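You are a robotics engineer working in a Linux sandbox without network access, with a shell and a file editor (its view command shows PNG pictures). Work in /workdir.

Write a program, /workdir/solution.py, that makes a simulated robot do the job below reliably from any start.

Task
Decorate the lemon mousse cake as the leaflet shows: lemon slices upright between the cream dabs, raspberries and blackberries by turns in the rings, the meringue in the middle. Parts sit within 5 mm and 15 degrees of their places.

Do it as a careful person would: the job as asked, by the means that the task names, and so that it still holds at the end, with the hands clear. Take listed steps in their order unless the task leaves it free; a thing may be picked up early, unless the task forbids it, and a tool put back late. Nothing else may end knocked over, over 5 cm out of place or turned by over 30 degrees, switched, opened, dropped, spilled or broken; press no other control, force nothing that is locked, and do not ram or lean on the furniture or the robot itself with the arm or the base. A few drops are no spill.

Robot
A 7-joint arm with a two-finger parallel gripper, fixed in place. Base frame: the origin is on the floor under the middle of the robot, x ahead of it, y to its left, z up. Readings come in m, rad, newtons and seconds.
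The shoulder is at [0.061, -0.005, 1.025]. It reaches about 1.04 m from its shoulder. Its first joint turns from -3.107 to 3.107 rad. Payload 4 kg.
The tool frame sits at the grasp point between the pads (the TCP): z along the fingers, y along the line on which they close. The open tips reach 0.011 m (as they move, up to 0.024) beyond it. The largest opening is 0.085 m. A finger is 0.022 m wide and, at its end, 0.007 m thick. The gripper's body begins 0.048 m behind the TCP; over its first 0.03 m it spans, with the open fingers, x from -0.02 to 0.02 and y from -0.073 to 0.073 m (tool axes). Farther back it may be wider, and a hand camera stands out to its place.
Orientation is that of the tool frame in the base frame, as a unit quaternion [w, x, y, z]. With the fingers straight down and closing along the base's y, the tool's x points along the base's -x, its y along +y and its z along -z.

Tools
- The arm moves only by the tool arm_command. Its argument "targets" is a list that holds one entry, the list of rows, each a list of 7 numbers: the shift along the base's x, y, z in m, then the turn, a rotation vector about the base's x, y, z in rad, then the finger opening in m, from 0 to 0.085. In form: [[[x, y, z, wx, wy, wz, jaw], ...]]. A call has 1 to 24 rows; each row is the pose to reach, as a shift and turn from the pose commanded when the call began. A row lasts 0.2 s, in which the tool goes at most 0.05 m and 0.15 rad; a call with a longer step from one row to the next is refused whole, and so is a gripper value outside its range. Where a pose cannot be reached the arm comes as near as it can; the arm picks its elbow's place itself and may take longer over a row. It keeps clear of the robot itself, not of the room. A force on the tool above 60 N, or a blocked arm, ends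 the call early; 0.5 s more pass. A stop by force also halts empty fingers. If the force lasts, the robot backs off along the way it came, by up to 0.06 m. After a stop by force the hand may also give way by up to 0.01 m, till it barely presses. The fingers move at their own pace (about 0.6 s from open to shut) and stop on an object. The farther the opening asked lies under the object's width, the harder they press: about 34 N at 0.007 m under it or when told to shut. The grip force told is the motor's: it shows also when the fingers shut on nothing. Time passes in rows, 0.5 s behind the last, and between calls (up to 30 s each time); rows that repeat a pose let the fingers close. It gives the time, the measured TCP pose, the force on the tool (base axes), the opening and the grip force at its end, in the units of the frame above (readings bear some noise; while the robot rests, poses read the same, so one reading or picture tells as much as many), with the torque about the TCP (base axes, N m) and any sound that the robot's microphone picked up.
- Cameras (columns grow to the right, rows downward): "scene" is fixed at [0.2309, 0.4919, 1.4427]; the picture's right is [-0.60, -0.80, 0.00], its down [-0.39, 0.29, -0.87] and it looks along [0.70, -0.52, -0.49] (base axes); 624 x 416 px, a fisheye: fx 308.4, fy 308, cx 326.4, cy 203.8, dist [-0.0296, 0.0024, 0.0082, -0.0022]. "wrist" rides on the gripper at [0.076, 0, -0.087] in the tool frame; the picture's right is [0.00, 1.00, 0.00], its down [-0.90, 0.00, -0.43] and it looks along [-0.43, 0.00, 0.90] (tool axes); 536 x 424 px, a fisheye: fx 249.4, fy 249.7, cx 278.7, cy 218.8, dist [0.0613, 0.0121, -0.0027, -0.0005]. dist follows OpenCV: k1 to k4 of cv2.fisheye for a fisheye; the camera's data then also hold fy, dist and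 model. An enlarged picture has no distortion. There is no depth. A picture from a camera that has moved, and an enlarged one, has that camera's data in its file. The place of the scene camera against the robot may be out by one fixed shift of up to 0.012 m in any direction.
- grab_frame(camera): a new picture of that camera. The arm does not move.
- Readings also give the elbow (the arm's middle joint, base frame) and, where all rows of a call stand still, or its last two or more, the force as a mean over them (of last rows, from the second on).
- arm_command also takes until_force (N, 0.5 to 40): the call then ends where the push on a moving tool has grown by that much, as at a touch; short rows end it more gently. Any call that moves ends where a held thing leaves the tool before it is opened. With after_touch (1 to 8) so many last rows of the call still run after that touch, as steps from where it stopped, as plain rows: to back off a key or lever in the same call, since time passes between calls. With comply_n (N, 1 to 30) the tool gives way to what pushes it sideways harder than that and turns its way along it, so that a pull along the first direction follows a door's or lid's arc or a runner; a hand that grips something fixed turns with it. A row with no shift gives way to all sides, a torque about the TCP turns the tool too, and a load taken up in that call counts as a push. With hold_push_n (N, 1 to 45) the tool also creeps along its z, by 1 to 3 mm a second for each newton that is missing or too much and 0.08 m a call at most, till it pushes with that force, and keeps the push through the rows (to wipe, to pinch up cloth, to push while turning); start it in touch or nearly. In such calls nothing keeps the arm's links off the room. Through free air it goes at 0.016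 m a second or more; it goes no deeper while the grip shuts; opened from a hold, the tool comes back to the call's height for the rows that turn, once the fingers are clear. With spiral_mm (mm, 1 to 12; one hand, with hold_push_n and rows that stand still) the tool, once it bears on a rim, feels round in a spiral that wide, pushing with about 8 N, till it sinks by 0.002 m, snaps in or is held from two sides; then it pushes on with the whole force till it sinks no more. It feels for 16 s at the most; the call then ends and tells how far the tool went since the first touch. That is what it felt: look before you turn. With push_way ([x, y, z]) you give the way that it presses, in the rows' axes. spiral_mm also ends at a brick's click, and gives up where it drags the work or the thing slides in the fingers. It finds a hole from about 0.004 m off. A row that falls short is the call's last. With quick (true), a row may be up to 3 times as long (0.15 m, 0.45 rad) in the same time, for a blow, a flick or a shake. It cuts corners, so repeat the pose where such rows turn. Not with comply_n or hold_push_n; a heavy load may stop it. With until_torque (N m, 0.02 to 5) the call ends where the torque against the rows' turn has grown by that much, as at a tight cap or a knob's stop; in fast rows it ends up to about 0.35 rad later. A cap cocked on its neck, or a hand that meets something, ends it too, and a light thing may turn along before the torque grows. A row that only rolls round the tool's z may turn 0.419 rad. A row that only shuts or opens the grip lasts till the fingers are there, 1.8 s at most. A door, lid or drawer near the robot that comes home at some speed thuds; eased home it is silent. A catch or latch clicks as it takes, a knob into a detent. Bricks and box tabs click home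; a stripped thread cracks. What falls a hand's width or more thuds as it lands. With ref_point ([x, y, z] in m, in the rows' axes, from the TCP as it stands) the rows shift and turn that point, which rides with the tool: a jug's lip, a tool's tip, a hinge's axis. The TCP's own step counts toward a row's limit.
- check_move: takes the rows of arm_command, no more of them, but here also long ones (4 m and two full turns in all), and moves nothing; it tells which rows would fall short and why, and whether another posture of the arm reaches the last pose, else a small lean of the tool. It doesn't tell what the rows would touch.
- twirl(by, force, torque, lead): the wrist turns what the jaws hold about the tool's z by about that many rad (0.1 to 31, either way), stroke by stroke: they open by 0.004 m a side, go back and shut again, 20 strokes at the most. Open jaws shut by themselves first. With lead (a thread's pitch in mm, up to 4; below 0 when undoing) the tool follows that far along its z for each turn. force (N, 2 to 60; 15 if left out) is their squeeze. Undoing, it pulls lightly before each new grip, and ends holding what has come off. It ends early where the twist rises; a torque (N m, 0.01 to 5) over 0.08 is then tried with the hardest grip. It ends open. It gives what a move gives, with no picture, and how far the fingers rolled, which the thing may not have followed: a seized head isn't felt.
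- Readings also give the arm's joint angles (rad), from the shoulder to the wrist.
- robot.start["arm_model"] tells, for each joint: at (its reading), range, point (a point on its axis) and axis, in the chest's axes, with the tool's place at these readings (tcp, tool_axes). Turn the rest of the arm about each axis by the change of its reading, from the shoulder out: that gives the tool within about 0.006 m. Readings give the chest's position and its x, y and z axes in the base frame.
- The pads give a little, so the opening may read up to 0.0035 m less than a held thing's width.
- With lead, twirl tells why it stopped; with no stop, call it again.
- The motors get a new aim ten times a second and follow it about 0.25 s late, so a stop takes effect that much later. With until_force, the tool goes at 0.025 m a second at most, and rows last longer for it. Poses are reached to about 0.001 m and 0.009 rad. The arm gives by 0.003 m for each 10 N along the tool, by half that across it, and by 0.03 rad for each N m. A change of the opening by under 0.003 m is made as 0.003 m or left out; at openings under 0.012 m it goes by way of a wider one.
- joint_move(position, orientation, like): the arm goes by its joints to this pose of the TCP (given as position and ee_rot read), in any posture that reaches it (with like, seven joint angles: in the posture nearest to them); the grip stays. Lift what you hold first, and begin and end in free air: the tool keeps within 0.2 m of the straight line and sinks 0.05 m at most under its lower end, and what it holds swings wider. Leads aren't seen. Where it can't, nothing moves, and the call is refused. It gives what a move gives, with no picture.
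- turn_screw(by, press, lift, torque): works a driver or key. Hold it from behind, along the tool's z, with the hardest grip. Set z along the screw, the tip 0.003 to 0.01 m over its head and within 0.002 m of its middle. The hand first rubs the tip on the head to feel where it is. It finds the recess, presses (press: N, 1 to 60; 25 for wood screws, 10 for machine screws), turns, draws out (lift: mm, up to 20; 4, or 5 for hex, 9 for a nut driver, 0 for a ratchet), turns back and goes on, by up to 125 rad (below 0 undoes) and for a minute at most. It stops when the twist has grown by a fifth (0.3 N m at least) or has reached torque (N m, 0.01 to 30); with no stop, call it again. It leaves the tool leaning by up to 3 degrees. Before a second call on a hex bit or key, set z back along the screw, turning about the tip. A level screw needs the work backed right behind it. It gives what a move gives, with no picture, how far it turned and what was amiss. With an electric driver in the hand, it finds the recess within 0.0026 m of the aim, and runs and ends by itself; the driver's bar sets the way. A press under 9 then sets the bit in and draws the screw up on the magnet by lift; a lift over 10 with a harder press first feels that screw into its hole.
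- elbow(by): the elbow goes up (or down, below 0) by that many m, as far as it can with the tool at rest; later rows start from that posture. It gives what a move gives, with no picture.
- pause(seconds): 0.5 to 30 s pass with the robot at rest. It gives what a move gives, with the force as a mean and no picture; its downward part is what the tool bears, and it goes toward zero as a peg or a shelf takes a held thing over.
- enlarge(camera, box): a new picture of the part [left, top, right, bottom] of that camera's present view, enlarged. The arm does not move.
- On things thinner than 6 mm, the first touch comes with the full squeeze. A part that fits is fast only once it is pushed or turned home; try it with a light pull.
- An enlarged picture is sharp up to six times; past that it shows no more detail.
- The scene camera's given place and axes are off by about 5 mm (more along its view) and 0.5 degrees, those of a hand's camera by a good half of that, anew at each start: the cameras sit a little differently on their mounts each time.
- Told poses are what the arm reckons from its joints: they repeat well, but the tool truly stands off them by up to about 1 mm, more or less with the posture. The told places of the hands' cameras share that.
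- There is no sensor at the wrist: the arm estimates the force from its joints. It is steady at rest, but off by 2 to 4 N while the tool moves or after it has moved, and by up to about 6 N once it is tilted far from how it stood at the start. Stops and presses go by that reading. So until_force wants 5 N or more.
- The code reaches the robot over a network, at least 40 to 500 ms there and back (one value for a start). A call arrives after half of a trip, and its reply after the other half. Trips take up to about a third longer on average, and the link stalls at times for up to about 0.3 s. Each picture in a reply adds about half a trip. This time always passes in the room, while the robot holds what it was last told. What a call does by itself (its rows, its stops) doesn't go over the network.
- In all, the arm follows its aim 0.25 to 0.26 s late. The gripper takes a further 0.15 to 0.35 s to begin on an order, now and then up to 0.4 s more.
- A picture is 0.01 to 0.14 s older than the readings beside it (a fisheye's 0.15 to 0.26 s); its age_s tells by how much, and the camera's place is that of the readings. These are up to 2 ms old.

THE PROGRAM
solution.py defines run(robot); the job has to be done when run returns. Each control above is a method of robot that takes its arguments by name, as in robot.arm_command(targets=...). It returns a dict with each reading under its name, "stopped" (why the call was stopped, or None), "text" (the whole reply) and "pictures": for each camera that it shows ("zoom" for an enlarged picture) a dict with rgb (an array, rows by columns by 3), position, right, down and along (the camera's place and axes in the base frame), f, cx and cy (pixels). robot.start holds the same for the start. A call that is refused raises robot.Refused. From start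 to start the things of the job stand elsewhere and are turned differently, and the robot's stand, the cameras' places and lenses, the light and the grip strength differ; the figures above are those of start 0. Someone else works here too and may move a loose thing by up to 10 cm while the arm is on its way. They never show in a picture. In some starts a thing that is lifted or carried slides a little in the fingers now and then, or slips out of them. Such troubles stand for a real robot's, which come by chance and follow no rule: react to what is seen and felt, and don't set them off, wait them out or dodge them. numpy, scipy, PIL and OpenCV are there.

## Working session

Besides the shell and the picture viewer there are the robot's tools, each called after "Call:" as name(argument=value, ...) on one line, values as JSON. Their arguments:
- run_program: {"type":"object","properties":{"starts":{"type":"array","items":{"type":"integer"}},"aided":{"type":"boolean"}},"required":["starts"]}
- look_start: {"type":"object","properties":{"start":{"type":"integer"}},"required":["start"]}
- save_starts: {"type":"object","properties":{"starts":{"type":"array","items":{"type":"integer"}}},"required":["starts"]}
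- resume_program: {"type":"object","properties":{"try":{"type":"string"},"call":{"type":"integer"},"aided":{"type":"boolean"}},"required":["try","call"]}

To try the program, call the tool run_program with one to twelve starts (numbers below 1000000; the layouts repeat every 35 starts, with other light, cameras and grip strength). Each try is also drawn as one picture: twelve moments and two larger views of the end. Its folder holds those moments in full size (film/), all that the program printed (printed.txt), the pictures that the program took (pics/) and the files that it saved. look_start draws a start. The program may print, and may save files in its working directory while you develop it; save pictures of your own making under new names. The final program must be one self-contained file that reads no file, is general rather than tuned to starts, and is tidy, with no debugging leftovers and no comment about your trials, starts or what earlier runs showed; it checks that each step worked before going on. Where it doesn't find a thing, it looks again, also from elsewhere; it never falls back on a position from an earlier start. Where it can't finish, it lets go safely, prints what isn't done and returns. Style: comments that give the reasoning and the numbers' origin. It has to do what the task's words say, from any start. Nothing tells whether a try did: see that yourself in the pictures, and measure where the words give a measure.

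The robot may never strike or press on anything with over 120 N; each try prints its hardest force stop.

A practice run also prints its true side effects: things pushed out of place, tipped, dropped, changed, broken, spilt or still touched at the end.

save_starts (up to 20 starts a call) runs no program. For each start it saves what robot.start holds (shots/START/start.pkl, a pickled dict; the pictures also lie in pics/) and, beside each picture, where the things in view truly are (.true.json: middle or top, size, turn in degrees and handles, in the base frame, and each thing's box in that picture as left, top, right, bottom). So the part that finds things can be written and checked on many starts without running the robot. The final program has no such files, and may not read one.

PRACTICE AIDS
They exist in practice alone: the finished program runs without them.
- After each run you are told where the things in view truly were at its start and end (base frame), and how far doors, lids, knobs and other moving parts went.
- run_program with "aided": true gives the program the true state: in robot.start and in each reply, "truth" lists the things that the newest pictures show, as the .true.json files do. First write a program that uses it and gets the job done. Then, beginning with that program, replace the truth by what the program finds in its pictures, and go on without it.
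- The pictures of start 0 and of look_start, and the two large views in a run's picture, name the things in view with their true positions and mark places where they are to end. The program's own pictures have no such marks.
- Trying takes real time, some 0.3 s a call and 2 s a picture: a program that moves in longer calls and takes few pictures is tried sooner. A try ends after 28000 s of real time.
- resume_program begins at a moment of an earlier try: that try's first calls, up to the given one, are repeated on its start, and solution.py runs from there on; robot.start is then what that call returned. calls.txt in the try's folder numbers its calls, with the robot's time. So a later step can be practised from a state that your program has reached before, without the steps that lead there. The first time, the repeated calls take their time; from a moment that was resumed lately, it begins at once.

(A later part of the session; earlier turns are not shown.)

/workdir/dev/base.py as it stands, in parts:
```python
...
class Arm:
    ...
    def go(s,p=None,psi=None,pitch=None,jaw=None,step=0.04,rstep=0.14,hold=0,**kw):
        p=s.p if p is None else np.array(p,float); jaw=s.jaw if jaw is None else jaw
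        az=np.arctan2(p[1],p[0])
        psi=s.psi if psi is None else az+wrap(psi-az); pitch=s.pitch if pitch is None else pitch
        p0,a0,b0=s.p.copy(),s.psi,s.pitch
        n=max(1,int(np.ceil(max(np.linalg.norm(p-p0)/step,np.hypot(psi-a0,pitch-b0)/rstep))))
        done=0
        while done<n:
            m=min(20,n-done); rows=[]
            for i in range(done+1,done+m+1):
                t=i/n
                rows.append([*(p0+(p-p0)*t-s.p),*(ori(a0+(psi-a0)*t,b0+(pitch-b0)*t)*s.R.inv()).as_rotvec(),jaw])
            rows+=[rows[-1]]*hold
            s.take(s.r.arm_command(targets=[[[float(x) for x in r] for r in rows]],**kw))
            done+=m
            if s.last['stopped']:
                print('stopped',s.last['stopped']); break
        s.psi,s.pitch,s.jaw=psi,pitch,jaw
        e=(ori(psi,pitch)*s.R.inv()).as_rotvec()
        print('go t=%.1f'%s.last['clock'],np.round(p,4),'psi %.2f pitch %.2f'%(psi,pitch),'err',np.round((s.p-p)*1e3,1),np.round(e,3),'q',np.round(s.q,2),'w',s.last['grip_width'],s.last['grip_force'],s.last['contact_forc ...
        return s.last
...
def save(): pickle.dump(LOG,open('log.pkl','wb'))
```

Call:
run_program(starts=[1,2,4,6,7,8,9,10], aided=true)

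```text
start 1: the program ran to its end; ended at 221 s after 156 calls; force stops 0; side effects: raspberry broken; blackberry broken; blackberry broken; picture: runs/009_start1/film.png
truly, at the start (base frame, m): lemon mousse cake middle [0.585, 0.345, 0.784], turned -34.0 degrees; lemon slice middle [0.428, 0.446, 0.76], turned -135.0 degrees; lemon slice middle [0.406, 0.468, 0.76], turned -135.0 degrees; lemon slice middle [0.384, 0.49, 0.76], turned -135.0 degrees; lemon slice middle [0.362, 0.512, 0.76], turned -135.0 degrees; lemon slice middle [0.34, 0.534, 0.76], turned -135.0 degrees; lemon slice middle [0.319, 0.555, 0.76], turned -135.0 degrees; raspberry middle [0.733, 0.139, 0.758], turned 171.0 degrees; blackberry middle [0.663, 0.104, 0.753], turned 140.0 degrees; raspberry middle [0.844, 0.053, 0.751], turned 134.0 degrees; blackberry middle [0.635, 0.139, 0.753], turned -128.0 degrees; raspberry middle [0.881, 0.096, 0.751], turned -156.0 degrees; blackberry middle [0.73, 0.213, 0.76], turned -160.0 degrees; toasted meringue middle [0.811, 0.093, 0.764], turned -116.0 degrees; fruit slice rack middle [0.373, 0.501, 0.748], turned -45.0 degrees
truly, at the end (base frame, m): lemon mousse cake middle [0.587, 0.351, 0.784], turned -30.0 degrees; lemon slice middle [0.646, 0.326, 0.831], turned 150.0 degrees; lemon slice middle [0.643, 0.388, 0.83], turned -150.0 degrees; lemon slice middle [0.383, 0.489, 0.76], turned -135.0 degrees; lemon slice middle [0.531, 0.383, 0.83], turned 150.0 degrees; lemon slice middle [0.529, 0.317, 0.83], turned -150.0 degrees; lemon slice middle [0.588, 0.284, 0.83], turned -90.0 degrees; raspberry middle [0.733, 0.139, 0.758], turned 171.0 degrees; blackberry middle [0.663, 0.108, 0.753], turned 140.0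 degrees; raspberry middle [0.845, 0.053, 0.751], turned 136.0 degrees; blackberry middle [0.51, 0.352, 0.831], turned -104.0 degrees; raspberry middle [0.881, 0.096, 0.751], turned -156.0 degrees; blackberry middle [0.731, 0.213, 0.761], turned -160.0 degrees; toasted meringue middle [0.588, 0.351, 0.834], turned -81.0 degrees; china berry board middle [0.755, 0.119, 0.744], turned -45.0 degrees; fruit slice rack middle [0.373, 0.501, 0.748], turned -45.0 degrees

start 2: the program ran to its end; ended at 192 s after 143 calls; force stops 0; side effects: blackberry broken; raspberry broken; picture: runs/009_start2/film.png
truly, at the start (base frame, m): lemon mousse cake middle [0.54, 0.275, 0.784], turned 32.0 degrees; lemon slice middle [0.403, 0.417, 0.76], turned -142.0 degrees; lemon slice middle [0.384, 0.442, 0.76], turned -142.0 degrees; lemon slice middle [0.365, 0.466, 0.76], turned -142.0 degrees; lemon slice middle [0.346, 0.491, 0.76], turned -142.0 degrees; lemon slice middle [0.327, 0.515, 0.76], turned -142.0 degrees; lemon slice middle [0.308, 0.54, 0.76], turned -142.0 degrees; raspberry middle [0.713, 0.11, 0.759], turned -176.0 degrees; blackberry middle [0.774, 0.143, 0.75], turned 138.0 degrees; raspberry middle [0.741, 0.171, 0.75], turned 135.0 degrees; blackberry middle [0.599, 0.095, 0.753], turned -43.0 degrees; raspberry middle [0.68, 0.145, 0.759], turned -150.0 degrees; blackberry middle [0.636, 0.062, 0.753], turned -166.0 degrees; toasted meringue middle [0.769, 0.069, 0.764], turned 135.0 degrees; china berry board middle [0.72, 0.083, 0.744], turned -45.0 degrees
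truly, at the end (base frame, m): lemon mousse cake middle [0.54, 0.275, 0.784], turned 32.0 degrees; lemon slice middle [0.597, 0.311, 0.83], turned -148.0 degrees; lemon slice middle [0.537, 0.342, 0.83], turned -88.0 degrees; lemon slice middle [0.48, 0.307, 0.83], turned 152.0 degrees; lemon slice middle [0.483, 0.24, 0.83], turned -148.0 degrees; lemon slice middle [0.543, 0.208, 0.83], turned -88.0 degrees; lemon slice middle [0.6, 0.243, 0.83], turned 152.0 degrees; raspberry middle [0.713, 0.11, 0.759], turned -176.0 degrees; blackberry middle [0.774, 0.143, 0.75], turned 138.0 degrees; raspberry middle [0.741, 0.171, 0.75], turned 135.0 degrees; blackberry middle [0.599, 0.095, 0.753], turned -43.0 degrees; raspberry middle [0.68, 0.145, 0.759], turned -149.0 degrees; blackberry middle [0.635, 0.063, 0.753], turned -163.0 degrees; toasted meringue middle [0.769, 0.069, 0.764], turned 136.0 degrees; china berry board middle [0.72, 0.083, 0.744], turned -45.0 degrees; cake leaflet middle [0.774, 0.564, 0.873], turned -64.0 degrees

start 4: the program ran to its end; ended at 179 s after 145 calls; force stops 0; side effects: raspberry broken; raspberry broken; picture: runs/009_start4/film.png
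truly, at the start (base frame, m): lemon mousse cake middle [0.496, 0.388, 0.784], turned -51.0 degrees; lemon slice middle [0.345, 0.502, 0.76], turned -122.0 degrees; lemon slice middle [0.318, 0.519, 0.76], turned -122.0 degrees; lemon slice middle [0.292, 0.535, 0.76], turned -122.0 degrees; lemon slice middle [0.266, 0.552, 0.76], turned -122.0 degrees; lemon slice middle [0.24, 0.569, 0.76], turned -122.0 degrees; lemon slice middle [0.214, 0.585, 0.76], turned -122.0 degrees; raspberry middle [0.699, 0.066, 0.751], turned 9.0 degrees; blackberry middle [0.591, 0.247, 0.753], turned -160.0 degrees; raspberry middle [0.622, 0.195, 0.758], turned 140.0 degrees; blackberry middle [0.825, 0.154, 0.75], turned -107.0 degrees; raspberry middle [0.681, 0.127, 0.758], turned 10.0 degrees; blackberry middle [0.77, 0.137, 0.76], turned 127.0 degrees; toasted meringue middle [0.739, 0.187, 0.764], turned -62.0 degrees; fruit slice rack middle [0.279, 0.544, 0.748], turned -32.0 degrees
truly, at the end (base frame, m): lemon mousse cake middle [0.461, 0.417, 0.784], turned -53.0 degrees; lemon slice middle [0.481, 0.403, 0.828], turned -143.0 degrees; lemon slice middle [0.528, 0.428, 0.83], turned -173.0 degrees; lemon slice middle [0.484, 0.479, 0.83], turned -113.0 degrees; lemon slice middle [0.421, 0.469, 0.83], turned 127.0 degrees; lemon slice middle [0.395, 0.411, 0.83], turned -173.0 degrees; lemon slice middle [0.213, 0.584, 0.76], turned -122.0 degrees; raspberry middle [0.697, 0.066, 0.751], turned 12.0 degrees; blackberry middle [0.591, 0.247, 0.753], turned -160.0 degrees; raspberry middle [0.622, 0.195, 0.759], turned 141.0 degrees; blackberry middle [0.825, 0.154, 0.75], turned -107.0 degrees; raspberry middle [0.681, 0.127, 0.759], turned 11.0 degrees; blackberry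 middle [0.471, 0.341, 0.831], turned 154.0 degrees; toasted meringue middle [0.462, 0.415, 0.834], turned -42.0 degrees; china berry board middle [0.689, 0.189, 0.744], turned -44.0 degrees; fruit slice rack middle [0.279, 0.544, 0.748], turned -32.0 degrees

start 6: the program ran to its end; ended at 206 s after 156 calls; force stops 0; side effects: raspberry broken; raspberry broken; picture: runs/009_start6/film.png
truly, at the start (base frame, m): lemon mousse cake middle [0.474, 0.367, 0.784], turned 155.0 degrees; lemon slice middle [0.311, 0.465, 0.76], turned -134.0 degrees; lemon slice middle [0.289, 0.486, 0.76], turned -134.0 degrees; lemon slice middle [0.267, 0.508, 0.76], turned -134.0 degrees; lemon slice middle [0.245, 0.53, 0.76], turned -134.0 degrees; lemon slice middle [0.223, 0.551, 0.76], turned -134.0 degrees; lemon slice middle [0.2, 0.573, 0.76], turned -134.0 degrees; raspberry middle [0.605, 0.197, 0.759], turned 14.0 degrees; blackberry middle [0.654, 0.187, 0.761], turned 175.0 degrees; raspberry middle [0.733, 0.174, 0.751], turned 157.0 degrees; blackberry middle [0.67, 0.067, 0.761], turned -27.0 degrees; raspberry middle [0.594, 0.098, 0.751], turned -91.0 degrees; blackberry middle [0.651, 0.261, 0.75], turned -32.0 degrees; toasted meringue middle [0.686, 0.144, 0.764], turned 125.0 degrees; fruit slice rack middle [0.256, 0.519, 0.748], turned -44.0 degrees
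truly, at the end (base frame, m): lemon mousse cake middle [0.467, 0.367, 0.784], turned 150.0 degrees; lemon slice middle [0.312, 0.464, 0.76], turned -134.0 degrees; lemon slice middle [0.407, 0.337, 0.83], turned -150.0 degrees; lemon slice middle [0.46, 0.304, 0.831], turned -90.0 degrees; lemon slice middle [0.519, 0.34, 0.83], turned 150.0 degrees; lemon slice middle [0.524, 0.4, 0.83], turned -150.0 degrees; lemon slice middle [0.468, 0.433, 0.83], turned -90.0 degrees; raspberry middle [0.605, 0.197, 0.759], turned 14.0 degrees; blackberry middle [0.429, 0.301, 0.831], turned -163.0 degrees; raspberry middle [0.735, 0.174, 0.751], turned 156.0 degrees; blackberry middle [0.544, 0.366, 0.831], turned 4.0 degrees; raspberry middle [0.594, 0.098, 0.751], turned -91.0 degrees; blackberry middle [0.651, 0.261, 0.75], turned -32.0 degrees; toasted meringue middle [0.686, 0.143, 0.764], turned 125.0 degrees; cake leaflet middle [0.684, 0.555, 0.873], turned -48.0 degrees; fruit slice rack middle [0.256, 0.518, 0.748], turned -44.0 degrees

start 7: the program ran to its end; ended at 193 s after 126 calls; force stops 0; side effects: raspberry broken; picture: runs/009_start7/film.png
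truly, at the start (base frame, m): lemon mousse cake middle [0.514, 0.18, 0.784], turned -35.0 degrees; lemon slice middle [0.393, 0.34, 0.76], turned -135.0 degrees; lemon slice middle [0.371, 0.362, 0.76], turned -135.0 degrees; lemon slice middle [0.349, 0.384, 0.76], turned -135.0 degrees; lemon slice middle [0.327, 0.406, 0.76], turned -135.0 degrees; lemon slice middle [0.305, 0.427, 0.76], turned -135.0 degrees; lemon slice middle [0.283, 0.449, 0.76], turned -135.0 degrees; raspberry middle [0.69, -0.01, 0.759], turned -60.0 degrees; blackberry middle [0.653, 0.069, 0.761], turned 14.0 degrees; raspberry middle [0.693, -0.068, 0.751], turned -91.0 degrees; blackberry middle [0.666, 0.14, 0.75], turned -132.0 degrees; blackberry middle [0.734, 0.098, 0.753], turned -48.0 degrees; toasted meringue middle [0.769, -0.002, 0.764], turned 135.0 degrees; fruit slice rack middle [0.338, 0.395, 0.748], turned -45.0 degrees
truly, at the end (base frame, m): lemon mousse cake middle [0.514, 0.18, 0.784], turned -35.0 degrees; lemon slice middle [0.569, 0.141, 0.83], turned 145.0 degrees; lemon slice middle [0.574, 0.208, 0.83], turned -155.0 degrees; lemon slice middle [0.52, 0.247, 0.83], turned -95.0 degrees; lemon slice middle [0.458, 0.22, 0.83], turned 145.0 degrees; lemon slice middle [0.454, 0.152, 0.83], turned -155.0 degrees; lemon slice middle [0.283, 0.449, 0.76], turned -135.0 degrees; raspberry middle [0.69, -0.01, 0.759], turned -60.0 degrees; blackberry middle [0.653, 0.069, 0.761], turned 14.0 degrees; raspberry middle [0.482, 0.25, 0.829], turned -47.0 degrees; blackberry middle [0.666, 0.14, 0.75], turned -132.0 degrees; raspberry middle [0.835, -0.037, 0.75], turned 48.0 degrees; blackberry middle [0.547, 0.11, 0.831], turned -19.0 degrees; toasted meringue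 middle [0.514, 0.18, 0.834], turned 172.0 degrees; china berry board middle [0.72, 0.013, 0.744], turned -45.0 degrees; cake leaflet middle [0.845, 0.327, 0.873], turned -59.0 degrees

start 8: the program crashed; ended at 29 s after 19 calls; force stops 0; side effects: none; picture: runs/009_start8/film.png
truly, at the start (base frame, m): lemon mousse cake middle [0.581, 0.4, 0.784], turned -35.0 degrees; lemon slice middle [0.455, 0.543, 0.76], turned -144.0 degrees; lemon slice middle [0.436, 0.568, 0.76], turned -144.0 degrees; lemon slice middle [0.418, 0.593, 0.76], turned -144.0 degrees; lemon slice middle [0.4, 0.618, 0.76], turned -144.0 degrees; lemon slice middle [0.381, 0.643, 0.76], turned -144.0 degrees; lemon slice middle [0.363, 0.668, 0.76], turned -144.0 degrees; raspberry middle [0.702, 0.137, 0.751], turned 149.0 degrees; blackberry middle [0.635, 0.199, 0.753], turned -9.0 degrees; raspberry middle [0.733, 0.286, 0.759], turned -173.0 degrees; blackberry middle [0.781, 0.059, 0.753], turned 72.0 degrees; raspberry middle [0.863, 0.192, 0.751], turned 137.0 degrees; blackberry middle [0.672, 0.281, 0.75], turned 30.0 degrees; toasted meringue middle [0.804, 0.175, 0.764], turned 135.0 degrees
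truly, at the end (base frame, m): lemon mousse cake middle [0.581, 0.4, 0.784], turned -35.0 degrees; lemon slice middle [0.455, 0.543, 0.76], turned -144.0 degrees; lemon slice middle [0.436, 0.568, 0.76], turned -144.0 degrees; lemon slice middle [0.418, 0.593, 0.76], turned -144.0 degrees; lemon slice middle [0.4, 0.618, 0.76], turned -144.0 degrees; lemon slice middle [0.381, 0.643, 0.76], turned -144.0 degrees; lemon slice middle [0.363, 0.668, 0.76], turned -144.0 degrees; raspberry middle [0.702, 0.137, 0.751], turned 149.0 degrees; blackberry middle [0.635, 0.199, 0.753], turned -9.0 degrees; raspberry middle [0.733, 0.286, 0.759], turned -173.0 degrees; blackberry middle [0.781, 0.059, 0.753], turned 72.0 degrees; raspberry middle [0.863, 0.192, 0.751], turned 137.0 degrees; blackberry middle [0.672, 0.281, 0.75], turned 30.0 degrees; toasted meringue middle [0.602, 0.352, 0.833], turned -162.0 degrees; china berry board middle [0.755, 0.19, 0.744], turned -45.0 degrees; cake leaflet middle [0.785, 0.62, 0.873], turned -60.0 degrees
Traceback (most recent call last):
  File "solution.py", line 98, in run
    carry(a,t,'slice',f(y),0,0.016,0.0046,0.001,C+[0.067*np.cos(an),0.067*np.sin(an),0.0125],f(an))
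    ~~~~~^^^^^^^^^^^^^^^^^^^^^^^^^^^^^^^^^^^^^^^^^^^^^^^^^^^^^^^^^^^^^^^^^^^^^^^^^^^^^^^^^^^^^^^^^^
  File "solution.py", line 66, in carry
    a.go([*(P+off)[:2],0.89],psi,pitch,jaw=jaw0); a.go(P+off+[0,0,0.05],hold=2)
                                                  ~~~~^^^^^^^^^^^^^^^^^^^^^^^^^
  File "solution.py", line 30, in go
    s.take(s.r.arm_command(targets=[[[float(x) for x in r] for r in rows]],**kw))
           ~~~~~~~~~~~~~~~^^^^^^^^^^^^^^^^^^^^^^^^^^^^^^^^^^^^^^^^^^^^^^^^^^^^^^
Refused: row 1 steps farther than a row can; nothing moved

start 9: the program ran to its end; ended at 213 s after 165 calls; force stops 0; side effects: raspberry broken; blackberry broken; picture: runs/009_start9/film.png
truly, at the start (base frame, m): lemon mousse cake middle [0.513, 0.43, 0.784], turned -143.0 degrees; lemon slice middle [0.357, 0.517, 0.76], turned -135.0 degrees; lemon slice middle [0.336, 0.538, 0.76], turned -135.0 degrees; lemon slice middle [0.314, 0.56, 0.76], turned -135.0 degrees; lemon slice middle [0.292, 0.582, 0.76], turned -135.0 degrees; lemon slice middle [0.27, 0.604, 0.76], turned -135.0 degrees; lemon slice middle [0.248, 0.626, 0.76], turned -135.0 degrees; raspberry middle [0.6, 0.234, 0.759], turned -113.0 degrees; blackberry middle [0.679, 0.307, 0.753], turned 146.0 degrees; raspberry middle [0.681, 0.156, 0.759], turned -20.0 degrees; blackberry middle [0.643, 0.119, 0.753], turned 2.0 degrees; raspberry middle [0.638, 0.215, 0.759], turned -73.0 degrees; blackberry middle [0.68, 0.076, 0.75], turned 132.0 degrees; toasted meringue middle [0.733, 0.175, 0.764], turned 135.0 degrees; fruit slice rack middle [0.303, 0.571, 0.748], turned -45.0 degrees
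truly, at the end (base frame, m): lemon mousse cake middle [0.513, 0.43, 0.784], turned -143.0 degrees; lemon slice middle [0.459, 0.389, 0.83], turned -143.0 degrees; lemon slice middle [0.521, 0.363, 0.83], turned -83.0 degrees; lemon slice middle [0.575, 0.403, 0.83], turned 157.0 degrees; lemon slice middle [0.566, 0.47, 0.83], turned -143.0 degrees; lemon slice middle [0.504, 0.496, 0.83], turned -83.0 degrees; lemon slice middle [0.451, 0.456, 0.83], turned 157.0 degrees; raspberry middle [0.601, 0.234, 0.759], turned -113.0 degrees; blackberry middle [0.679, 0.307, 0.753], turned 146.0 degrees; raspberry middle [0.59, 0.439, 0.829], turned 4.0 degrees; blackberry middle [0.542, 0.5, 0.831], turned 27.0 degrees; raspberry middle [0.467, 0.491, 0.829], turned -54.0 degrees; blackberry middle [0.68, 0.076, 0.75], turned 132.0 degrees; toasted meringue middle [0.514, 0.43, 0.834], turned 158.0 degrees; fruit slice rack middle [0.303, 0.571, 0.748], turned -45.0 degrees; cake leaflet middle [0.802, 0.549, 0.873], turned -37.0 degrees

start 10: the program ran to its end; ended at 179 s after 148 calls; force stops 0; side effects: blackberry broken; blackberry broken; raspberry broken; blackberry broken; picture: runs/009_start10/film.png
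truly, at the start (base frame, m): lemon mousse cake middle [0.413, 0.457, 0.784], turned -43.0 degrees; lemon slice middle [0.251, 0.552, 0.76], turned -135.0 degrees; lemon slice middle [0.229, 0.574, 0.76], turned -135.0 degrees; lemon slice middle [0.208, 0.596, 0.76], turned -135.0 degrees; lemon slice middle [0.186, 0.618, 0.76], turned -135.0 degrees; lemon slice middle [0.164, 0.64, 0.76], turned -135.0 degrees; lemon slice middle [0.142, 0.661, 0.76], turned -135.0 degrees; raspberry middle [0.659, 0.128, 0.75], turned 45.0 degrees; blackberry middle [0.612, 0.302, 0.753], turned 49.0 degrees; raspberry middle [0.643, 0.268, 0.751], turned -23.0 degrees; blackberry middle [0.502, 0.224, 0.76], turned -141.0 degrees; raspberry middle [0.553, 0.283, 0.758], turned -179.0 degrees; blackberry middle [0.709, 0.201, 0.753], turned 85.0 degrees; toasted meringue middle [0.625, 0.205, 0.764], turned 140.0 degrees
truly, at the end (base frame, m): lemon mousse cake middle [0.411, 0.461, 0.784], turned -46.0 degrees; lemon slice middle [0.457, 0.413, 0.83], turned 134.0 degrees; lemon slice middle [0.476, 0.477, 0.83], turned -166.0 degrees; lemon slice middle [0.429, 0.526, 0.83], turned -106.0 degrees; lemon slice middle [0.363, 0.509, 0.83], turned 134.0 degrees; lemon slice middle [0.345, 0.448, 0.83], turned -166.0 degrees; lemon slice middle [0.39, 0.402, 0.83], turned -106.0 degrees; raspberry middle [0.659, 0.128, 0.75], turned 45.0 degrees; blackberry middle [0.612, 0.303, 0.753], turned 49.0 degrees; raspberry middle [0.392, 0.535, 0.829], turned -10.0 degrees; blackberry middle [0.502, 0.224, 0.761], turned -141.0 degrees; raspberry middle [0.553, 0.283, 0.759], turned -179.0 degrees; blackberry middle [0.708, 0.202, 0.753], turned 86.0 degrees; toasted meringue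 middle [0.577, 0.247, 0.764], turned 140.0 degrees; china berry board middle [0.575, 0.215, 0.744], turned -40.0 degrees; fruit slice rack middle [0.197, 0.607, 0.748], turned -45.0 degrees
```

```bash
cd /workdir; for s in 1 2 4 6 7 8 9 10; do echo "== $s"; cat runs/009_start$s/out.txt | sed 's/array//g; s/  */ /g; s/; the commanded pose is now the measured one//; s/.size.: [^]]*], //; s/.foot_top_z.*}//' | cut -c1-190; echo; done
```

```text
== 1
[('fruit slice rack', [0.373, 0.501, 0.748], -45.0)]
meringue t 26.9 (0.03, 0.6) (0.03, 0.9) [ 1.9 0.6 19.4] (([ 2., -0., 19.]), 1) (([ 1.3, 0.5, 19.7]), 0) f 0.4 end [0. 1. 0.] 0
slice t 46.5 (0.0048, 2.6) (0.0048, 2.5) [-0.2 -0. 25.1] (([ 0.6, -0.5, 24.4]), 0) (([-0.8, -0.2, 24.6]), 1) f 0.3 end [ 0.5 0.5 -0.5] 0
slice t 66.3 (0.0048, 3.1) (0.0048, 3.1) [-0.4 -0.2 25.5] (([-0. , -0.5, 25.2]), 1) (([-0.9, -0.6, 27.8]), 0) f 0.4 end [-0.2 0.6 -0.5] 0
 STOPPED 76.0 stopped in row 3: the held thing left the tool 
LOST slice [-0. 0.5 25.6] (([-1.3, 0.3, 69.4]), 0) (([-32.5, 57.5, 59.6]), 0) {'name': 'lemon slice', 'centre': [0.645, 0.375, 0.83], 'yaw': -154.0, 'tilt': 0,  (0.0048, 2.5) (0.004, 0.0)
slice t 101.9 (0.0048, 3.2) (0.0048, 2.9) [ 0.5 -0.3 25.6] (([-0.2, -0.4, 24.7]), 1) (([-0.8, -1. , 24.2]), 1) f 0.5 end [ 1.5 -0.5 -0.5] 0
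slice t 122.0 (0.0048, 2.9) (0.0048, 3.3) [-0.2 -0.3 24.9] (([-0.1, -1.3, 23.9]), 1) (([-0.4, -0.1, 24.2]), 0) f 0.8 end [ 0.2 0.4 -0.5] 0
slice t 142.0 (0.0048, 3.3) (0.0048, 2.9) [ 0.5 0.1 25.3] (([ 0.9, -0.7, 25. ]), 0) (([ 0.9, 0.2, 24.5]), 0) f 1.4 end [-0.3 -0.2 -0.5] 0
 STOPPED 151.6 stopped in row 1: the held thing left the tool 
LOST raspberry [-0.6 0.2 24.5] (([-6.7, 1.2, 38.9]), 1) (([-103.6, 203.6, 98.3]), 1) {'name': 'raspberry', 'centre': [0.733, 0.139, 0.758], 'yaw': 171.0, 'tilt': 1,  (0.0148, 11.1) (0.0188, 
 STOPPED 165.1 stopped in row 1: the held thing left the tool 
LOST blackberry [-1. -0.2 18.8] (([ 1.1, -1. , 33.1]), 0) (([-37.1, 217.8, 128.1]), 0) {'name': 'blackberry', 'centre': [0.73, 0.213, 0.761], 'yaw': -159.0, 'tilt': 0,  (0.0156, 13.7) (0.018
CAKE MOVED [{'name': 'lemon mousse cake', 'centre': [0.587, 0.351, 0.784], 'yaw': -30.0, 'tilt': 0, ] 170.5
LOST raspberry [-0.8 -0.5 25. ] (([-46.9, 0.2, 131.1]), 0) (([-65.9, 332.8, 116.6]), 1) {'name': 'raspberry', 'centre': [0.733, 0.139, 0.758], 'yaw': 171.0, 'tilt': 1,  (0.0184, 0.0) (0.0184
blackberry t 206.3 (0.0192, 2.6) (0.0192, 1.6) [ 0.1 0.2 19.2] (([-0.2, -0.4, 19.6]), 0) (([-0.9, -0.4, 19.2]), 0) f 2.0 end [0. 1. 0.5] 0
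 STOPPED 216.8 stopped in row 2: the held thing left the tool 
LOST blackberry [ 0.8 0. 22.6] (([-5.2, 0.4, 39.2]), 0) (([ -61.6, -123.3, 37.7]), 0) {'name': 'blackberry', 'centre': [0.51, 0.352, 0.831], 'yaw': -104.0, 'tilt': 0,  (0.0152, 12.5) (0.0188

== 2
[('fruit slice rack', [0.355, 0.478, 0.748], -52.0), ('cake leaflet', [0.774, 0.564, 0.873], -64.0)]
LOST meringue [ 2. -0.5 20.1] (([-46.2, -0.5, 117.1]), 0) (([ 6.3, 302.6, 143.3]), 0) {'name': 'toasted meringue', 'centre': [0.769, 0.069, 0.764], 'yaw': 136.0, 'tilt': 0,  (0.0296, 0.0) (0
slice t 43.8 (0.0033, 24.0) (0.003, 24.3) [ 0.3 0.5 25.7] (([ 0.1, 0.3, 25.6]), 0) (([ 0.2, -0.6, 24.7]), 0) f 1.8 end [ 0.2 0.5 -0.5] 0
slice t 62.5 (0.0048, 4.0) (0.0048, 3.8) [-0.3 0.1 25.4] (([-0.7, -0.8, 24.9]), 0) (([-0.8, -0.3, 25.1]), 0) f 0.4 end [-0.7 0. -0.5] 0
slice t 81.5 (0.0048, 4.7) (0.0048, 4.2) [ 0.1 -0.2 25.3] (([ 0.1, -0.4, 24.3]), 1) (([ 0.4, 0. , 25. ]), 0) f -0.8 end [-0.8 0.5 -0.5] 0
slice t 100.6 (0.0048, 3.4) (0.0048, 3.3) [ 0.4 -0.1 25.1] (([-0.2, -0.6, 24.8]), 1) (([ 0.2, -0.6, 24.3]), 0) f 1.0 end [-0.2 0.5 -0.5] 0
slice t 120.0 (0.0048, 3.5) (0.0048, 4.1) [-0.6 0.7 25.7] (([ 0.4, -0.2, 25.4]), 1) (([ 0.2, -0.7, 25.6]), 0) f 0.5 end [ 0.7 -0. -0.5] 0
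slice t 140.5 (0.0048, 4.4) (0.0048, 4.2) [ 0.3 0.1 25.2] (([ 0.3, -0.1, 24.2]), 0) (([-0.2, -0.2, 24.5]), 0) f 1.3 end [ 0.8 -0.5 -0.5] 0
LOST raspberry [-0.3 -0.3 25.2] (([-44.2, 0.7, 123.8]), 0) (([-79.8, 220.3, 108.1]), 0) {'name': 'raspberry', 'centre': [0.68, 0.145, 0.759], 'yaw': -149.0, 'tilt': 0,  (0.0189, 0.0) (0.0189
 STOPPED 163.0 stopped in row 1: the held thing left the tool 
LOST blackberry [ 0.2 0.1 18.8] (([-0.5, -0.1, 35.3]), 0) (([ 7.7, 146.7, 136.9]), 0) {'name': 'blackberry', 'centre': [0.599, 0.095, 0.753], 'yaw': -43.0, 'tilt': 0,  (0.0159, 20.5) (0.0192
 STOPPED 175.4 stopped in row 1: the held thing left the tool 
LOST raspberry [ 0.3 0.1 20.9] (([-1. , 0.4, 36.7]), 0) (([ 39.9, 111.8, 130.7]), 0) {'name': 'raspberry', 'centre': [0.68, 0.145, 0.759], 'yaw': -149.0, 'tilt': 0,  (0.0155, 16.1) (0.0189, 
 STOPPED 187.7 stopped in row 2: the held thing left the tool 
LOST blackberry [ 0.3 0.5 18.8] (([-1. , -0.8, 38.5]), 0) (([-124.7, 134.4, 137.8]), 0) {'name': 'blackberry', 'centre': [0.599, 0.095, 0.753], 'yaw': -43.0, 'tilt': 0,  (0.0189, 8.8) (0.018

== 4
[('cake leaflet', [0.698, 0.591, 0.873], -52.0), ('china berry board', [0.689, 0.189, 0.744], -44.0)]
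meringue t 24.4 (0.0304, 1.0) (0.0304, 1.0) [ 2.9 0.2 19.1] (([ 2.3, 0.5, 18.7]), 1) (([ 2.5, 0.1, 19.3]), 0) f 0.0 end [ 0. -1. 0.] 0
slice t 41.6 (0.0049, 1.4) (0.0049, 1.2) [ 0.1 -0.1 24.9] (([ 0.3, -0.2, 23.8]), 1) (([ 0.2, 0.2, 23.7]), 1) f 2.3 end [-0.2 -0.9 -0.5] 0
slice t 59.2 (0.0049, 2.5) (0.0049, 2.8) [ 0. 0.4 24.8] (([ 0.1, 0.3, 24.3]), 0) (([ 0.4, 0.5, 25. ]), 0) f 0.5 end [ 0.8 0.5 -0.5] 0
slice t 75.7 (0.0049, 2.1) (0.0049, 3.1) [-0. 0.4 24.4] (([ 0.7, 0.4, 24.6]), 1) (([ 0.4, 0. , 24.2]), 0) f 2.3 end [-0. 0.5 -0.5] 0
slice t 93.3 (0.0049, 2.6) (0.0049, 3.1) [-0.1 -0.3 25.5] (([-0. , -0.3, 24.4]), 0) (([ 0.2, 0.2, 24.8]), 0) f 0.3 end [ 0.2 -0.1 -0.5] 0
slice t 110.8 (0.0049, 2.7) (0.0049, 2.1) [ 0.1 0.1 25.5] (([-0.3, 0.8, 25.6]), 0) (([-0.1, 0.3, 24.6]), 0) f 1.1 end [-0.8 0.5 -0.5] 0
 STOPPED 119.7 stopped in row 6: the held thing left the tool 
LOST slice [-0.4 0.2 25.5] (([-2.300e+00, 1.000e-01, 1.247e+02]), 0) (([33. , 58.3, 59.6]), 0) {'name': 'lemon slice', 'centre': [0.538, 0.335, 0.83], 'yaw': 129.0, 'tilt': 0,  (0.0049, 2.7)
 STOPPED 132.3 stopped in row 3: the held thing left the tool 
LOST raspberry [ 0.2 0.4 20.7] (([-1.9, -0.1, 65.5]), 0) (([-57.2, 165. , 130.7]), 0) {'name': 'raspberry', 'centre': [0.622, 0.195, 0.759], 'yaw': 140.0, 'tilt': 0,  (0.0187, 16.4) (0.0187,
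 STOPPED 143.6 stopped in row 1: the held thing left the tool 
LOST raspberry [-0.4 0.4 20.9] (([ 0.6, 0.2, 34. ]), 0) (([-53.3, 297.6, 131.8]), 0) {'name': 'raspberry', 'centre': [0.622, 0.195, 0.759], 'yaw': 141.0, 'tilt': 0,  (0.0148, 14.7) (0.0193, 
CAKE MOVED [{'name': 'lemon mousse cake', 'centre': [0.461, 0.417, 0.784], 'yaw': -53.0, 'tilt': 0, ] 147.7
 STOPPED 155.7 stopped in row 1: the held thing left the tool 
LOST raspberry [-0.4 0.7 20.7] (([-0.3, 0.6, 33.2]), 0) (([ 71.4, 274.1, 130.7]), 0) {'name': 'raspberry', 'centre': [0.622, 0.195, 0.759], 'yaw': 141.0, 'tilt': 0,  (0.0223, 0.6) (0.0187, 0
blackberry t 179.2 (0.0196, 1.4) (0.0196, 1.7) [ 1.1 -0.2 22.7] (([ 1.6, 0. , 22.3]), 1) (([ 1.4, 0.6, 22.5]), 1) f -1.1 end [0.6 0.4 0.5] 0

== 6
[('cake leaflet', [0.684, 0.555, 0.873], -48.0), ('china berry board', [0.649, 0.154, 0.744], -45.0)]
LOST meringue [ 2.7 -0.4 19.6] (([-45. , 1.4, 119.2]), 0) (([-14.9, 305.7, 132.6]), 0) {'name': 'toasted meringue', 'centre': [0.686, 0.143, 0.764], 'yaw': 125.0, 'tilt': 0,  (0.0296, 0.3) (
LOST slice [-0.4 -0.6 25.5] (([-1.700e+00, 1.000e-01, 1.306e+02]), 0) (([-120.8, -18.2, 130.4]), 0) {'name': 'lemon slice', 'centre': [0.311, 0.464, 0.76], 'yaw': -134.0, 'tilt': 0,  (0.0052
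slice t 51.7 (0.004, 16.6) (0.004, 16.5) [-0.2 0.2 24.9] (([ 0.6, 1. , 24. ]), 1) (([-0.4, 0.2, 24.4]), 1) f 2.0 end [-0.1 -0.6 -0.5] 0
slice t 69.7 (0.0048, 2.3) (0.0048, 2.9) [ 0. 0.3 25.4] (([-0.1, 0.3, 25.1]), 0) (([-1. , 0.2, 24.3]), 0) f 1.3 end [ 0.2 -0.3 -0.5] 0
slice t 88.2 (0.0048, 2.1) (0.0048, 1.7) [ 0.1 -0.2 25.6] (([-0.6, 0.5, 24.7]), 1) (([-0.1, 0.7, 24.7]), 0) f 1.1 end [-0.7 -0.7 -0.5] 0
slice t 106.9 (0.0048, 2.8) (0.0048, 2.5) [-0.8 -0.1 25.1] (([-0.6, 0.7, 24.8]), 0) (([-1. , 1.3, 24.3]), 1) f 1.6 end [-0.9 -0.4 -0.5] 0
slice t 125.4 (0.0048, 2.4) (0.0048, 1.7) [-0.5 -0.1 24.9] (([ 0.1, 1.3, 24.6]), 0) (([-0.7, 0.4, 24.5]), 1) f 1.7 end [ 0.8 0.3 -0.5] 0
 STOPPED 134.4 stopped in row 2: the held thing left the tool 
LOST raspberry [ 0.4 0.2 20.9] (([ 0.2, -0.3, 54.1]), 0) (([ 66.7, 256.4, 129.5]), 0) {'name': 'raspberry', 'centre': [0.605, 0.197, 0.759], 'yaw': 14.0, 'tilt': 0,  (0.0192, 4.0) (0.0184, 0
CAKE MOVED [{'name': 'lemon mousse cake', 'centre': [0.467, 0.367, 0.784], 'yaw': 150.0, 'tilt': 0, ] 138.9
blackberry t 158.3 (0.0196, 2.4) (0.0196, 2.4) [-0.5 0. 18.9] (([ 0.1, 1.2, 19.6]), 0) (([-0.5, 1.3, 19.8]), 0) f 1.3 end [ 0.5 -0.3 0.5] 0
LOST raspberry [-0.3 0.1 25.1] (([-44.5, 0.9, 131.7]), 0) (([-29.1, 143. , 129.7]), 0) {'name': 'raspberry', 'centre': [0.605, 0.197, 0.759], 'yaw': 14.0, 'tilt': 0,  (0.0184, 0.1) (0.018, 0
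blackberry t 192.5 (0.0192, 2.1) (0.0192, 1.3) [-0.5 0.1 18.3] (([-0.8, 0.7, 18.5]), 0) (([-0.8, 0.4, 18.4]), 0) f 1.4 end [ 0. -1. 0.5] 0
 STOPPED 200.6 stopped in row 2: the held thing left the tool 
LOST raspberry [-0. 0.1 21.4] (([ 0.3, 0.2, 40.9]), 0) (([-62.8, 248.6, 131.9]), 0) {'name': 'raspberry', 'centre': [0.605, 0.197, 0.759], 'yaw': 14.0, 'tilt': 0,  (0.0164, 16.2) (0.0184, 0.

== 7
[('fruit slice rack', [0.338, 0.395, 0.748], -45.0), ('cake leaflet', [0.845, 0.327, 0.873], -59.0)]
meringue t 28.5 (0.03, 0.1) (0.03, 0.0) [ 2.2 -0.4 19.4] (([ 2.8, -0.3, 19.2]), 1) (([ 2.3, 0.3, 19.2]), 0) f -0.1 end [0. 0. 0.] 0
slice t 49.5 (0.0048, 6.3) (0.0048, 6.4) [ 1. 0.1 25.3] (([ 0.5, -0.2, 24.9]), 1) (([ 0.7, -0.7, 24.8]), 1) f 2.1 end [ 0.1 -0.6 -0.5] 0
slice t 70.8 (0.0048, 6.7) (0.0048, 6.8) [-0.8 -0.6 24.9] (([-1.3, -0.3, 23.9]), 1) (([-0.7, -0.4, 24.1]), 1) f -0.2 end [-0.7 -0.3 -0.5] 0
slice t 91.5 (0.0048, 6.1) (0.0048, 6.9) [ 0. 0.5 25.1] (([-0.4, -0.3, 25.1]), 1) (([-0.5, -0.1, 24.5]), 0) f 0.0 end [ 0.2 0.3 -0.5] 0
slice t 112.9 (0.0048, 6.8) (0.0048, 6.9) [-0.9 -0.3 25.5] (([-1.5, -0.4, 25.2]), 0) (([-1.1, -0.3, 25.2]), 0) f 1.5 end [-1.1 1.6 -0.5] 0
slice t 134.5 (0.0048, 6.6) (0.0048, 6.5) [-0.7 0.7 25.5] (([-0.3, -0.6, 25.2]), 0) (([-0.1, 0. , 24.9]), 0) f 7.0 end [ 0.7 0.3 -0.5] 0
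 STOPPED 144.7 stopped in row 1: the held thing left the tool 
LOST raspberry [-0.2 -0.6 21.6] (([-0.6, 0.2, 34.8]), 0) (([-31.5, 206.3, 131. ]), 0) {'name': 'raspberry', 'centre': [0.69, -0.01, 0.759], 'yaw': -60.0, 'tilt': 0,  (0.0137, 16.2) (0.0187, 
raspberry t 171.4 (0.0184, 5.3) (0.0184, 5.8) [ 0.6 -0.2 20.7] (([ 0.3, -0.6, 20.6]), 1) (([ 1. , -0.2, 21.1]), 1) f 0.3 end [0.5 0.2 0.5] 0
blackberry t 192.2 (0.0192, 1.8) (0.0192, 1.3) [-0.1 -0. 23.3] (([ 0.2, -0.3, 23.1]), 0) (([-0.5, 0.2, 23.3]), 0) f -0.5 end [ 0.5 -0.2 0.5] 0

== 8
[('fruit slice rack', [0.409, 0.606, 0.748], -54.0)]
meringue t 26.5 (0.0304, 1.7) (0.0304, 2.0) [ 2. -0.2 18.9] (([ 2.6, 0.6, 17.9]), 0) (([ 2.4, 0.1, 18.3]), 1) f 1.7 end [ 21. -48. -1.] 93

== 9
[('china berry board', [0.684, 0.189, 0.744], -45.0), ('fruit slice rack', [0.303, 0.571, 0.748], -45.0)]
meringue t 26.0 (0.0301, 0.6) (0.0301, 0.6) [ 2. 0.2 19.9] (([ 2.6, 0.2, 20.6]), 0) (([ 2.1, 0.3, 19.7]), 0) f -0.8 end [1. 0. 0.] 0
slice t 42.7 (0.0047, 2.3) (0.0047, 2.8) [-1.2 -0.3 24.9] (([-1.5, 0.6, 24.7]), 0) (([-0.8, 0.6, 24.4]), 0) f 0.8 end [-0.5 -0.7 -0.5] 0
slice t 60.0 (0.0047, 2.7) (0.0047, 2.2) [-0.2 -0.5 25.3] (([ 0.2, -0.1, 24.8]), 1) (([-0.9, 0.2, 25.2]), 1) f 1.2 end [-0.2 -0.5 -0.5] 0
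slice t 78.1 (0.0047, 2.4) (0.0047, 3.0) [-0.1 -0.2 26. ] (([ 0.1, 0.2, 25.8]), 0) (([-0.5, -0.3, 25. ]), 1) f 0.6 end [ 0.3 -0.8 -0.5] 0
slice t 96.4 (0.0047, 3.0) (0.0047, 2.2) [ 0.4 -0.2 25.1] (([ 0.4, -0.6, 24.8]), 0) (([ 0. , 0.1, 25.4]), 0) f 0.8 end [-0.5 -0.3 -0.5] 0
slice t 114.3 (0.0047, 2.8) (0.0047, 3.1) [-0.3 -0.1 25. ] (([-0.2, -0.1, 24.6]), 1) (([-0.2, 0.6, 24.5]), 0) f -0.6 end [-0.8 -0.5 -0.5] 0
slice t 132.5 (0.0047, 2.2) (0.0047, 2.9) [ 0. 1. 25.1] (([ 0.3, 0.1, 24.6]), 0) (([-0.2, -0. , 24.5]), 0) f -0.8 end [-0.3 -0.2 -0.5] 0
 STOPPED 140.8 stopped in row 2: the held thing left the tool 
LOST raspberry [-0.2 0.3 21. ] (([ 1.3, 0.4, 38.9]), 0) (([ 19.6, 170.5, 131.5]), 0) {'name': 'raspberry', 'centre': [0.601, 0.234, 0.759], 'yaw': -113.0, 'tilt': 0,  (0.0177, 18.8) (0.0189,
 STOPPED 152.8 stopped in row 2: the held thing left the tool 
LOST blackberry [-1. -0.3 23.6] (([-13.6, 0.7, 55.3]), 0) (([ 6.4, 121.4, 152.8]), 0) {'name': 'blackberry', 'centre': [0.679, 0.307, 0.753], 'yaw': 146.0, 'tilt': 0,  (0.0167, 15.3) (0.0183
raspberry t 174.9 (0.0192, 1.6) (0.0192, 1.2) [ 0.2 0.1 21.1] (([ 0.6, 0.4, 21.6]), 1) (([ 0.3, 0.1, 21.8]), 0) f 2.1 end [ 0.6 -0.4 0.5] 0
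blackberry t 194.0 (0.0192, 1.9) (0.0192, 1.5) [-0.3 -0.3 18.9] (([-0.7, -0. , 19.4]), 0) (([ 0. , -0.1, 19.7]), 0) f 0.1 end [-1.1 -0.9 0.5] 0
raspberry t 212.4 (0.0192, 2.6) (0.0192, 3.4) [ 0. 0.1 21.1] (([-0.2, 0.6, 22.1]), 0) (([ 0.2, 0.7, 21.7]), 0) f 2.6 end [ 0.3 -0.5 0.5] 0

== 10
[('china berry board', [0.575, 0.215, 0.744], -40.0)]
MOVED meringue [0.625 0.205 0.764] {'name': 'toasted meringue', 'centre': [0.577, 0.247, 0.764], 'yaw': 140.0, 'tilt': 0,  9.4
slice t 27.7 (0.0032, 34.8) (0.0024, 34.0) [-0.2 0.3 25.4] (([-0.3, -0.4, 24.5]), 1) (([ 0.2, 0.2, 24.8]), 0) f 1.1 end [-0. -0.3 -0.5] 0
slice t 44.5 (0.0048, 6.1) (0.0048, 5.8) [-0. 0.3 25.5] (([ 0.3, -0.9, 24.9]), 1) (([-0.2, 0.2, 24.8]), 1) f -1.3 end [ 0.9 -0.6 -0.5] 0
slice t 60.5 (0.0048, 6.0) (0.0048, 6.0) [ 0.2 0.2 25.9] (([-0.1, -0.4, 25.2]), 1) (([ 0.8, -0.8, 25.1]), 1) f -0.1 end [-0.1 0.7 -0.5] 0
slice t 77.3 (0.0048, 6.2) (0.0048, 6.3) [-0.1 -0.2 25. ] (([ 0.1, -0.3, 25.1]), 1) (([ 0.4, 0.4, 25. ]), 1) f 0.1 end [ 0. 0.3 -0.5] 0
slice t 94.0 (0.0048, 5.6) (0.0048, 5.4) [-0.4 -0.9 24.8] (([-0.8, -0.2, 24.1]), 1) (([-0.6, -0.1, 24. ]), 1) f -0.2 end [ 0.1 0.6 -0.5] 0
slice t 110.8 (0.0048, 6.4) (0.0048, 5.6) [ 0.1 0.4 25.2] (([ 0.7, -0.4, 24.5]), 0) (([ 0.3, -0.8, 24.2]), 1) f -0.7 end [ 1.1 0.3 -0.5] 0
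 STOPPED 119.7 stopped in row 1: the held thing left the tool 
LOST blackberry [-0.1 0.2 18. ] (([-0.6, -0.7, 35.9]), 0) (([-10.5, 255.6, 137.9]), 0) {'name': 'blackberry', 'centre': [0.612, 0.303, 0.753], 'yaw': 49.0, 'tilt': 0,  (0.0224, 0.7) (0.0183,
raspberry t 142.2 (0.0196, 2.3) (0.0196, 2.9) [ 0.1 -0.3 20.4] (([ 0.4, -0.1, 20.6]), 0) (([ 0.6, -0.6, 21.2]), 0) f -0.3 end [0.5 0.4 0.5] 0
 STOPPED 150.1 stopped in row 2: the held thing left the tool 
LOST blackberry [-0. -0.2 18.7] (([-0.5, 0.3, 41.9]), 0) (([-21.6, 298.6, 129.2]), 0) {'name': 'blackberry', 'centre': [0.502, 0.224, 0.761], 'yaw': -141.0, 'tilt': 0,  (0.014, 16.2) (0.0188
CAKE MOVED [{'name': 'lemon mousse cake', 'centre': [0.411, 0.461, 0.784], 'yaw': -46.0, 'tilt': 0, ] 154.1
 STOPPED 161.7 stopped in row 1: the held thing left the tool 
LOST raspberry [ 0.3 -0.2 20.5] (([ 0.3, -0.5, 35.2]), 0) (([106.4, -80.2, 60.5]), 0) {'name': 'raspberry', 'centre': [0.392, 0.535, 0.829], 'yaw': -10.0, 'tilt': 0,  (0.014, 14.7) (0.0192, 
 STOPPED 175.2 stopped in row 2: the held thing left the tool 
LOST blackberry [ 0. -0.2 23.4] (([-7.9, -0.1, 40.9]), 0) (([-79.3, 173. , 105.7]), 0) {'name': 'blackberry', 'centre': [0.502, 0.224, 0.761], 'yaw': -141.0, 'tilt': 0,  (0.0144, 15.5) (0.01
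```

```bash
cd /workdir; sed "s/^        print('go t=.*$/        pass/; s/print('stopped',s.last\['stopped'\])/say('   STOPPED',s.last['clock'],s.last['stopped'][:50])/" dev/base.py > dev/qbase.py; cat >> dev/qbase.py <<'E'
OUT=[]
def say(*a): OUT.append(' '.join(str(x) for x in a))
def run(robot):
    try: main(robot)
    finally: save(); open('out.txt','w').write('\n'.join(OUT)+'\n')
E
cat dev/qbase.py > solution.py; cat >> solution.py <<'E'
def main(robot):
    def g(*js):
        return robot.arm_command(targets=[[[0,0,0,0,0,0,j] for j in js]])
    say(list(robot.grab_frame(camera='wrist').keys()))
    for a,b in ((0.03,0.0186),(0.0236,0.0186),(0.0218,0.0186),(0.0206,0.0186),(0.0196,0.0186),(0.016,0.0046),(0.008,0.0046),(0.042,0.0298)):
        o=[]
        for i in range(8):
            g(a+0.006); r0=g(a); r=g(b); r2=robot.pause(seconds=1)
            o.append('%.1f>%.1f/%.1f(%.1fs)'%(r0['grip_width']*1e3,r['grip_width']*1e3,r2['grip_width']*1e3,r['clock']-r0['clock']))
        say(a,b,*o)
    for step in (0.0002,0.0005,0.001):
        g(0.03); g(0.024); o=[]
        for j in np.arange(0.024-step,0.016,-step)[:24]:
            r=g(float(j)); o.append('%.1f:%.1f'%(j*1e3,r['grip_width']*1e3))
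        say(step,*o)
    for a,b in ((0.085,0.0186),(0.03,0.0186),(0.0218,0.0186)):
        o=[]
        for i in range(12):
            g(a); r=robot.arm_command(targets=[[[0,0,0.002*(-1)**i,0,0,0,b]]]); r2=robot.pause(seconds=0.5); r3=robot.pause(seconds=0.5)
            o.append('%.1f/%.1f/%.1f'%(r['grip_width']*1e3,r2['grip_width']*1e3,r3['grip_width']*1e3))
        say('moving',a,b,*o)
E
```

```text
(no output)
```

Call:
run_program(starts=[2,10])

```text
start 2: the program ran to its end; ended at 596 s after 453 calls; force stops 0; side effects: none; picture: runs/010_start2/film.png
truly, at the start (base frame, m): lemon mousse cake middle [0.54, 0.275, 0.784], turned 32.0 degrees; lemon slice middle [0.403, 0.417, 0.76], turned -142.0 degrees; lemon slice middle [0.384, 0.442, 0.76], turned -142.0 degrees; lemon slice middle [0.365, 0.466, 0.76], turned -142.0 degrees; lemon slice middle [0.346, 0.491, 0.76], turned -142.0 degrees; lemon slice middle [0.327, 0.515, 0.76], turned -142.0 degrees; lemon slice middle [0.308, 0.54, 0.76], turned -142.0 degrees; raspberry middle [0.713, 0.11, 0.759], turned -176.0 degrees; blackberry middle [0.774, 0.143, 0.75], turned 138.0 degrees; raspberry middle [0.741, 0.171, 0.75], turned 135.0 degrees; blackberry middle [0.599, 0.095, 0.753], turned -43.0 degrees; raspberry middle [0.68, 0.145, 0.759], turned -150.0 degrees; blackberry middle [0.636, 0.062, 0.753], turned -166.0 degrees; toasted meringue middle [0.769, 0.069, 0.764], turned 135.0 degrees; china berry board middle [0.72, 0.083, 0.744], turned -45.0 degrees
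truly, at the end (base frame, m): lemon mousse cake middle [0.54, 0.275, 0.784], turned 32.0 degrees; lemon slice middle [0.403, 0.417, 0.76], turned -142.0 degrees; lemon slice middle [0.384, 0.442, 0.76], turned -142.0 degrees; lemon slice middle [0.365, 0.466, 0.76], turned -142.0 degrees; lemon slice middle [0.346, 0.491, 0.76], turned -142.0 degrees; lemon slice middle [0.327, 0.515, 0.76], turned -142.0 degrees; lemon slice middle [0.308, 0.54, 0.76], turned -142.0 degrees; raspberry middle [0.713, 0.11, 0.759], turned -176.0 degrees; blackberry middle [0.774, 0.143, 0.75], turned 138.0 degrees; raspberry middle [0.741, 0.171, 0.75], turned 135.0 degrees; blackberry middle [0.599, 0.095, 0.753], turned -43.0 degrees; raspberry middle [0.68, 0.145, 0.759], turned -150.0 degrees; blackberry middle [0.636, 0.062, 0.753], turned -166.0 degrees; toasted meringue middle [0.769, 0.069, 0.764], turned 135.0 degrees; china berry board middle [0.72, 0.083, 0.744], turned -45.0 degrees

start 10: the program ran to its end; ended at 525 s after 453 calls; force stops 0; side effects: none; picture: runs/010_start10/film.png
truly, at the start (base frame, m): lemon mousse cake middle [0.413, 0.457, 0.784], turned -43.0 degrees; lemon slice middle [0.251, 0.552, 0.76], turned -135.0 degrees; lemon slice middle [0.229, 0.574, 0.76], turned -135.0 degrees; lemon slice middle [0.208, 0.596, 0.76], turned -135.0 degrees; lemon slice middle [0.186, 0.618, 0.76], turned -135.0 degrees; lemon slice middle [0.164, 0.64, 0.76], turned -135.0 degrees; lemon slice middle [0.142, 0.661, 0.76], turned -135.0 degrees; raspberry middle [0.659, 0.128, 0.75], turned 45.0 degrees; blackberry middle [0.612, 0.302, 0.753], turned 49.0 degrees; raspberry middle [0.643, 0.268, 0.751], turned -23.0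 degrees; blackberry middle [0.502, 0.224, 0.76], turned -141.0 degrees; raspberry middle [0.553, 0.283, 0.758], turned -179.0 degrees; blackberry middle [0.709, 0.201, 0.753], turned 85.0 degrees; toasted meringue middle [0.625, 0.205, 0.764], turned 140.0 degrees
truly, at the end (base frame, m): lemon mousse cake middle [0.413, 0.457, 0.784], turned -43.0 degrees; lemon slice middle [0.251, 0.552, 0.76], turned -135.0 degrees; lemon slice middle [0.229, 0.574, 0.76], turned -135.0 degrees; lemon slice middle [0.208, 0.596, 0.76], turned -135.0 degrees; lemon slice middle [0.186, 0.618, 0.76], turned -135.0 degrees; lemon slice middle [0.164, 0.64, 0.76], turned -135.0 degrees; lemon slice middle [0.142, 0.661, 0.76], turned -135.0 degrees; raspberry middle [0.659, 0.128, 0.75], turned 45.0 degrees; blackberry middle [0.612, 0.302, 0.753], turned 49.0 degrees; raspberry middle [0.643, 0.268, 0.751], turned -23.0 degrees; blackberry middle [0.502, 0.224, 0.76], turned -141.0 degrees; raspberry middle [0.553, 0.283, 0.758], turned -179.0 degrees; toasted meringue middle [0.625, 0.205, 0.764], turned 140.0 degrees
```

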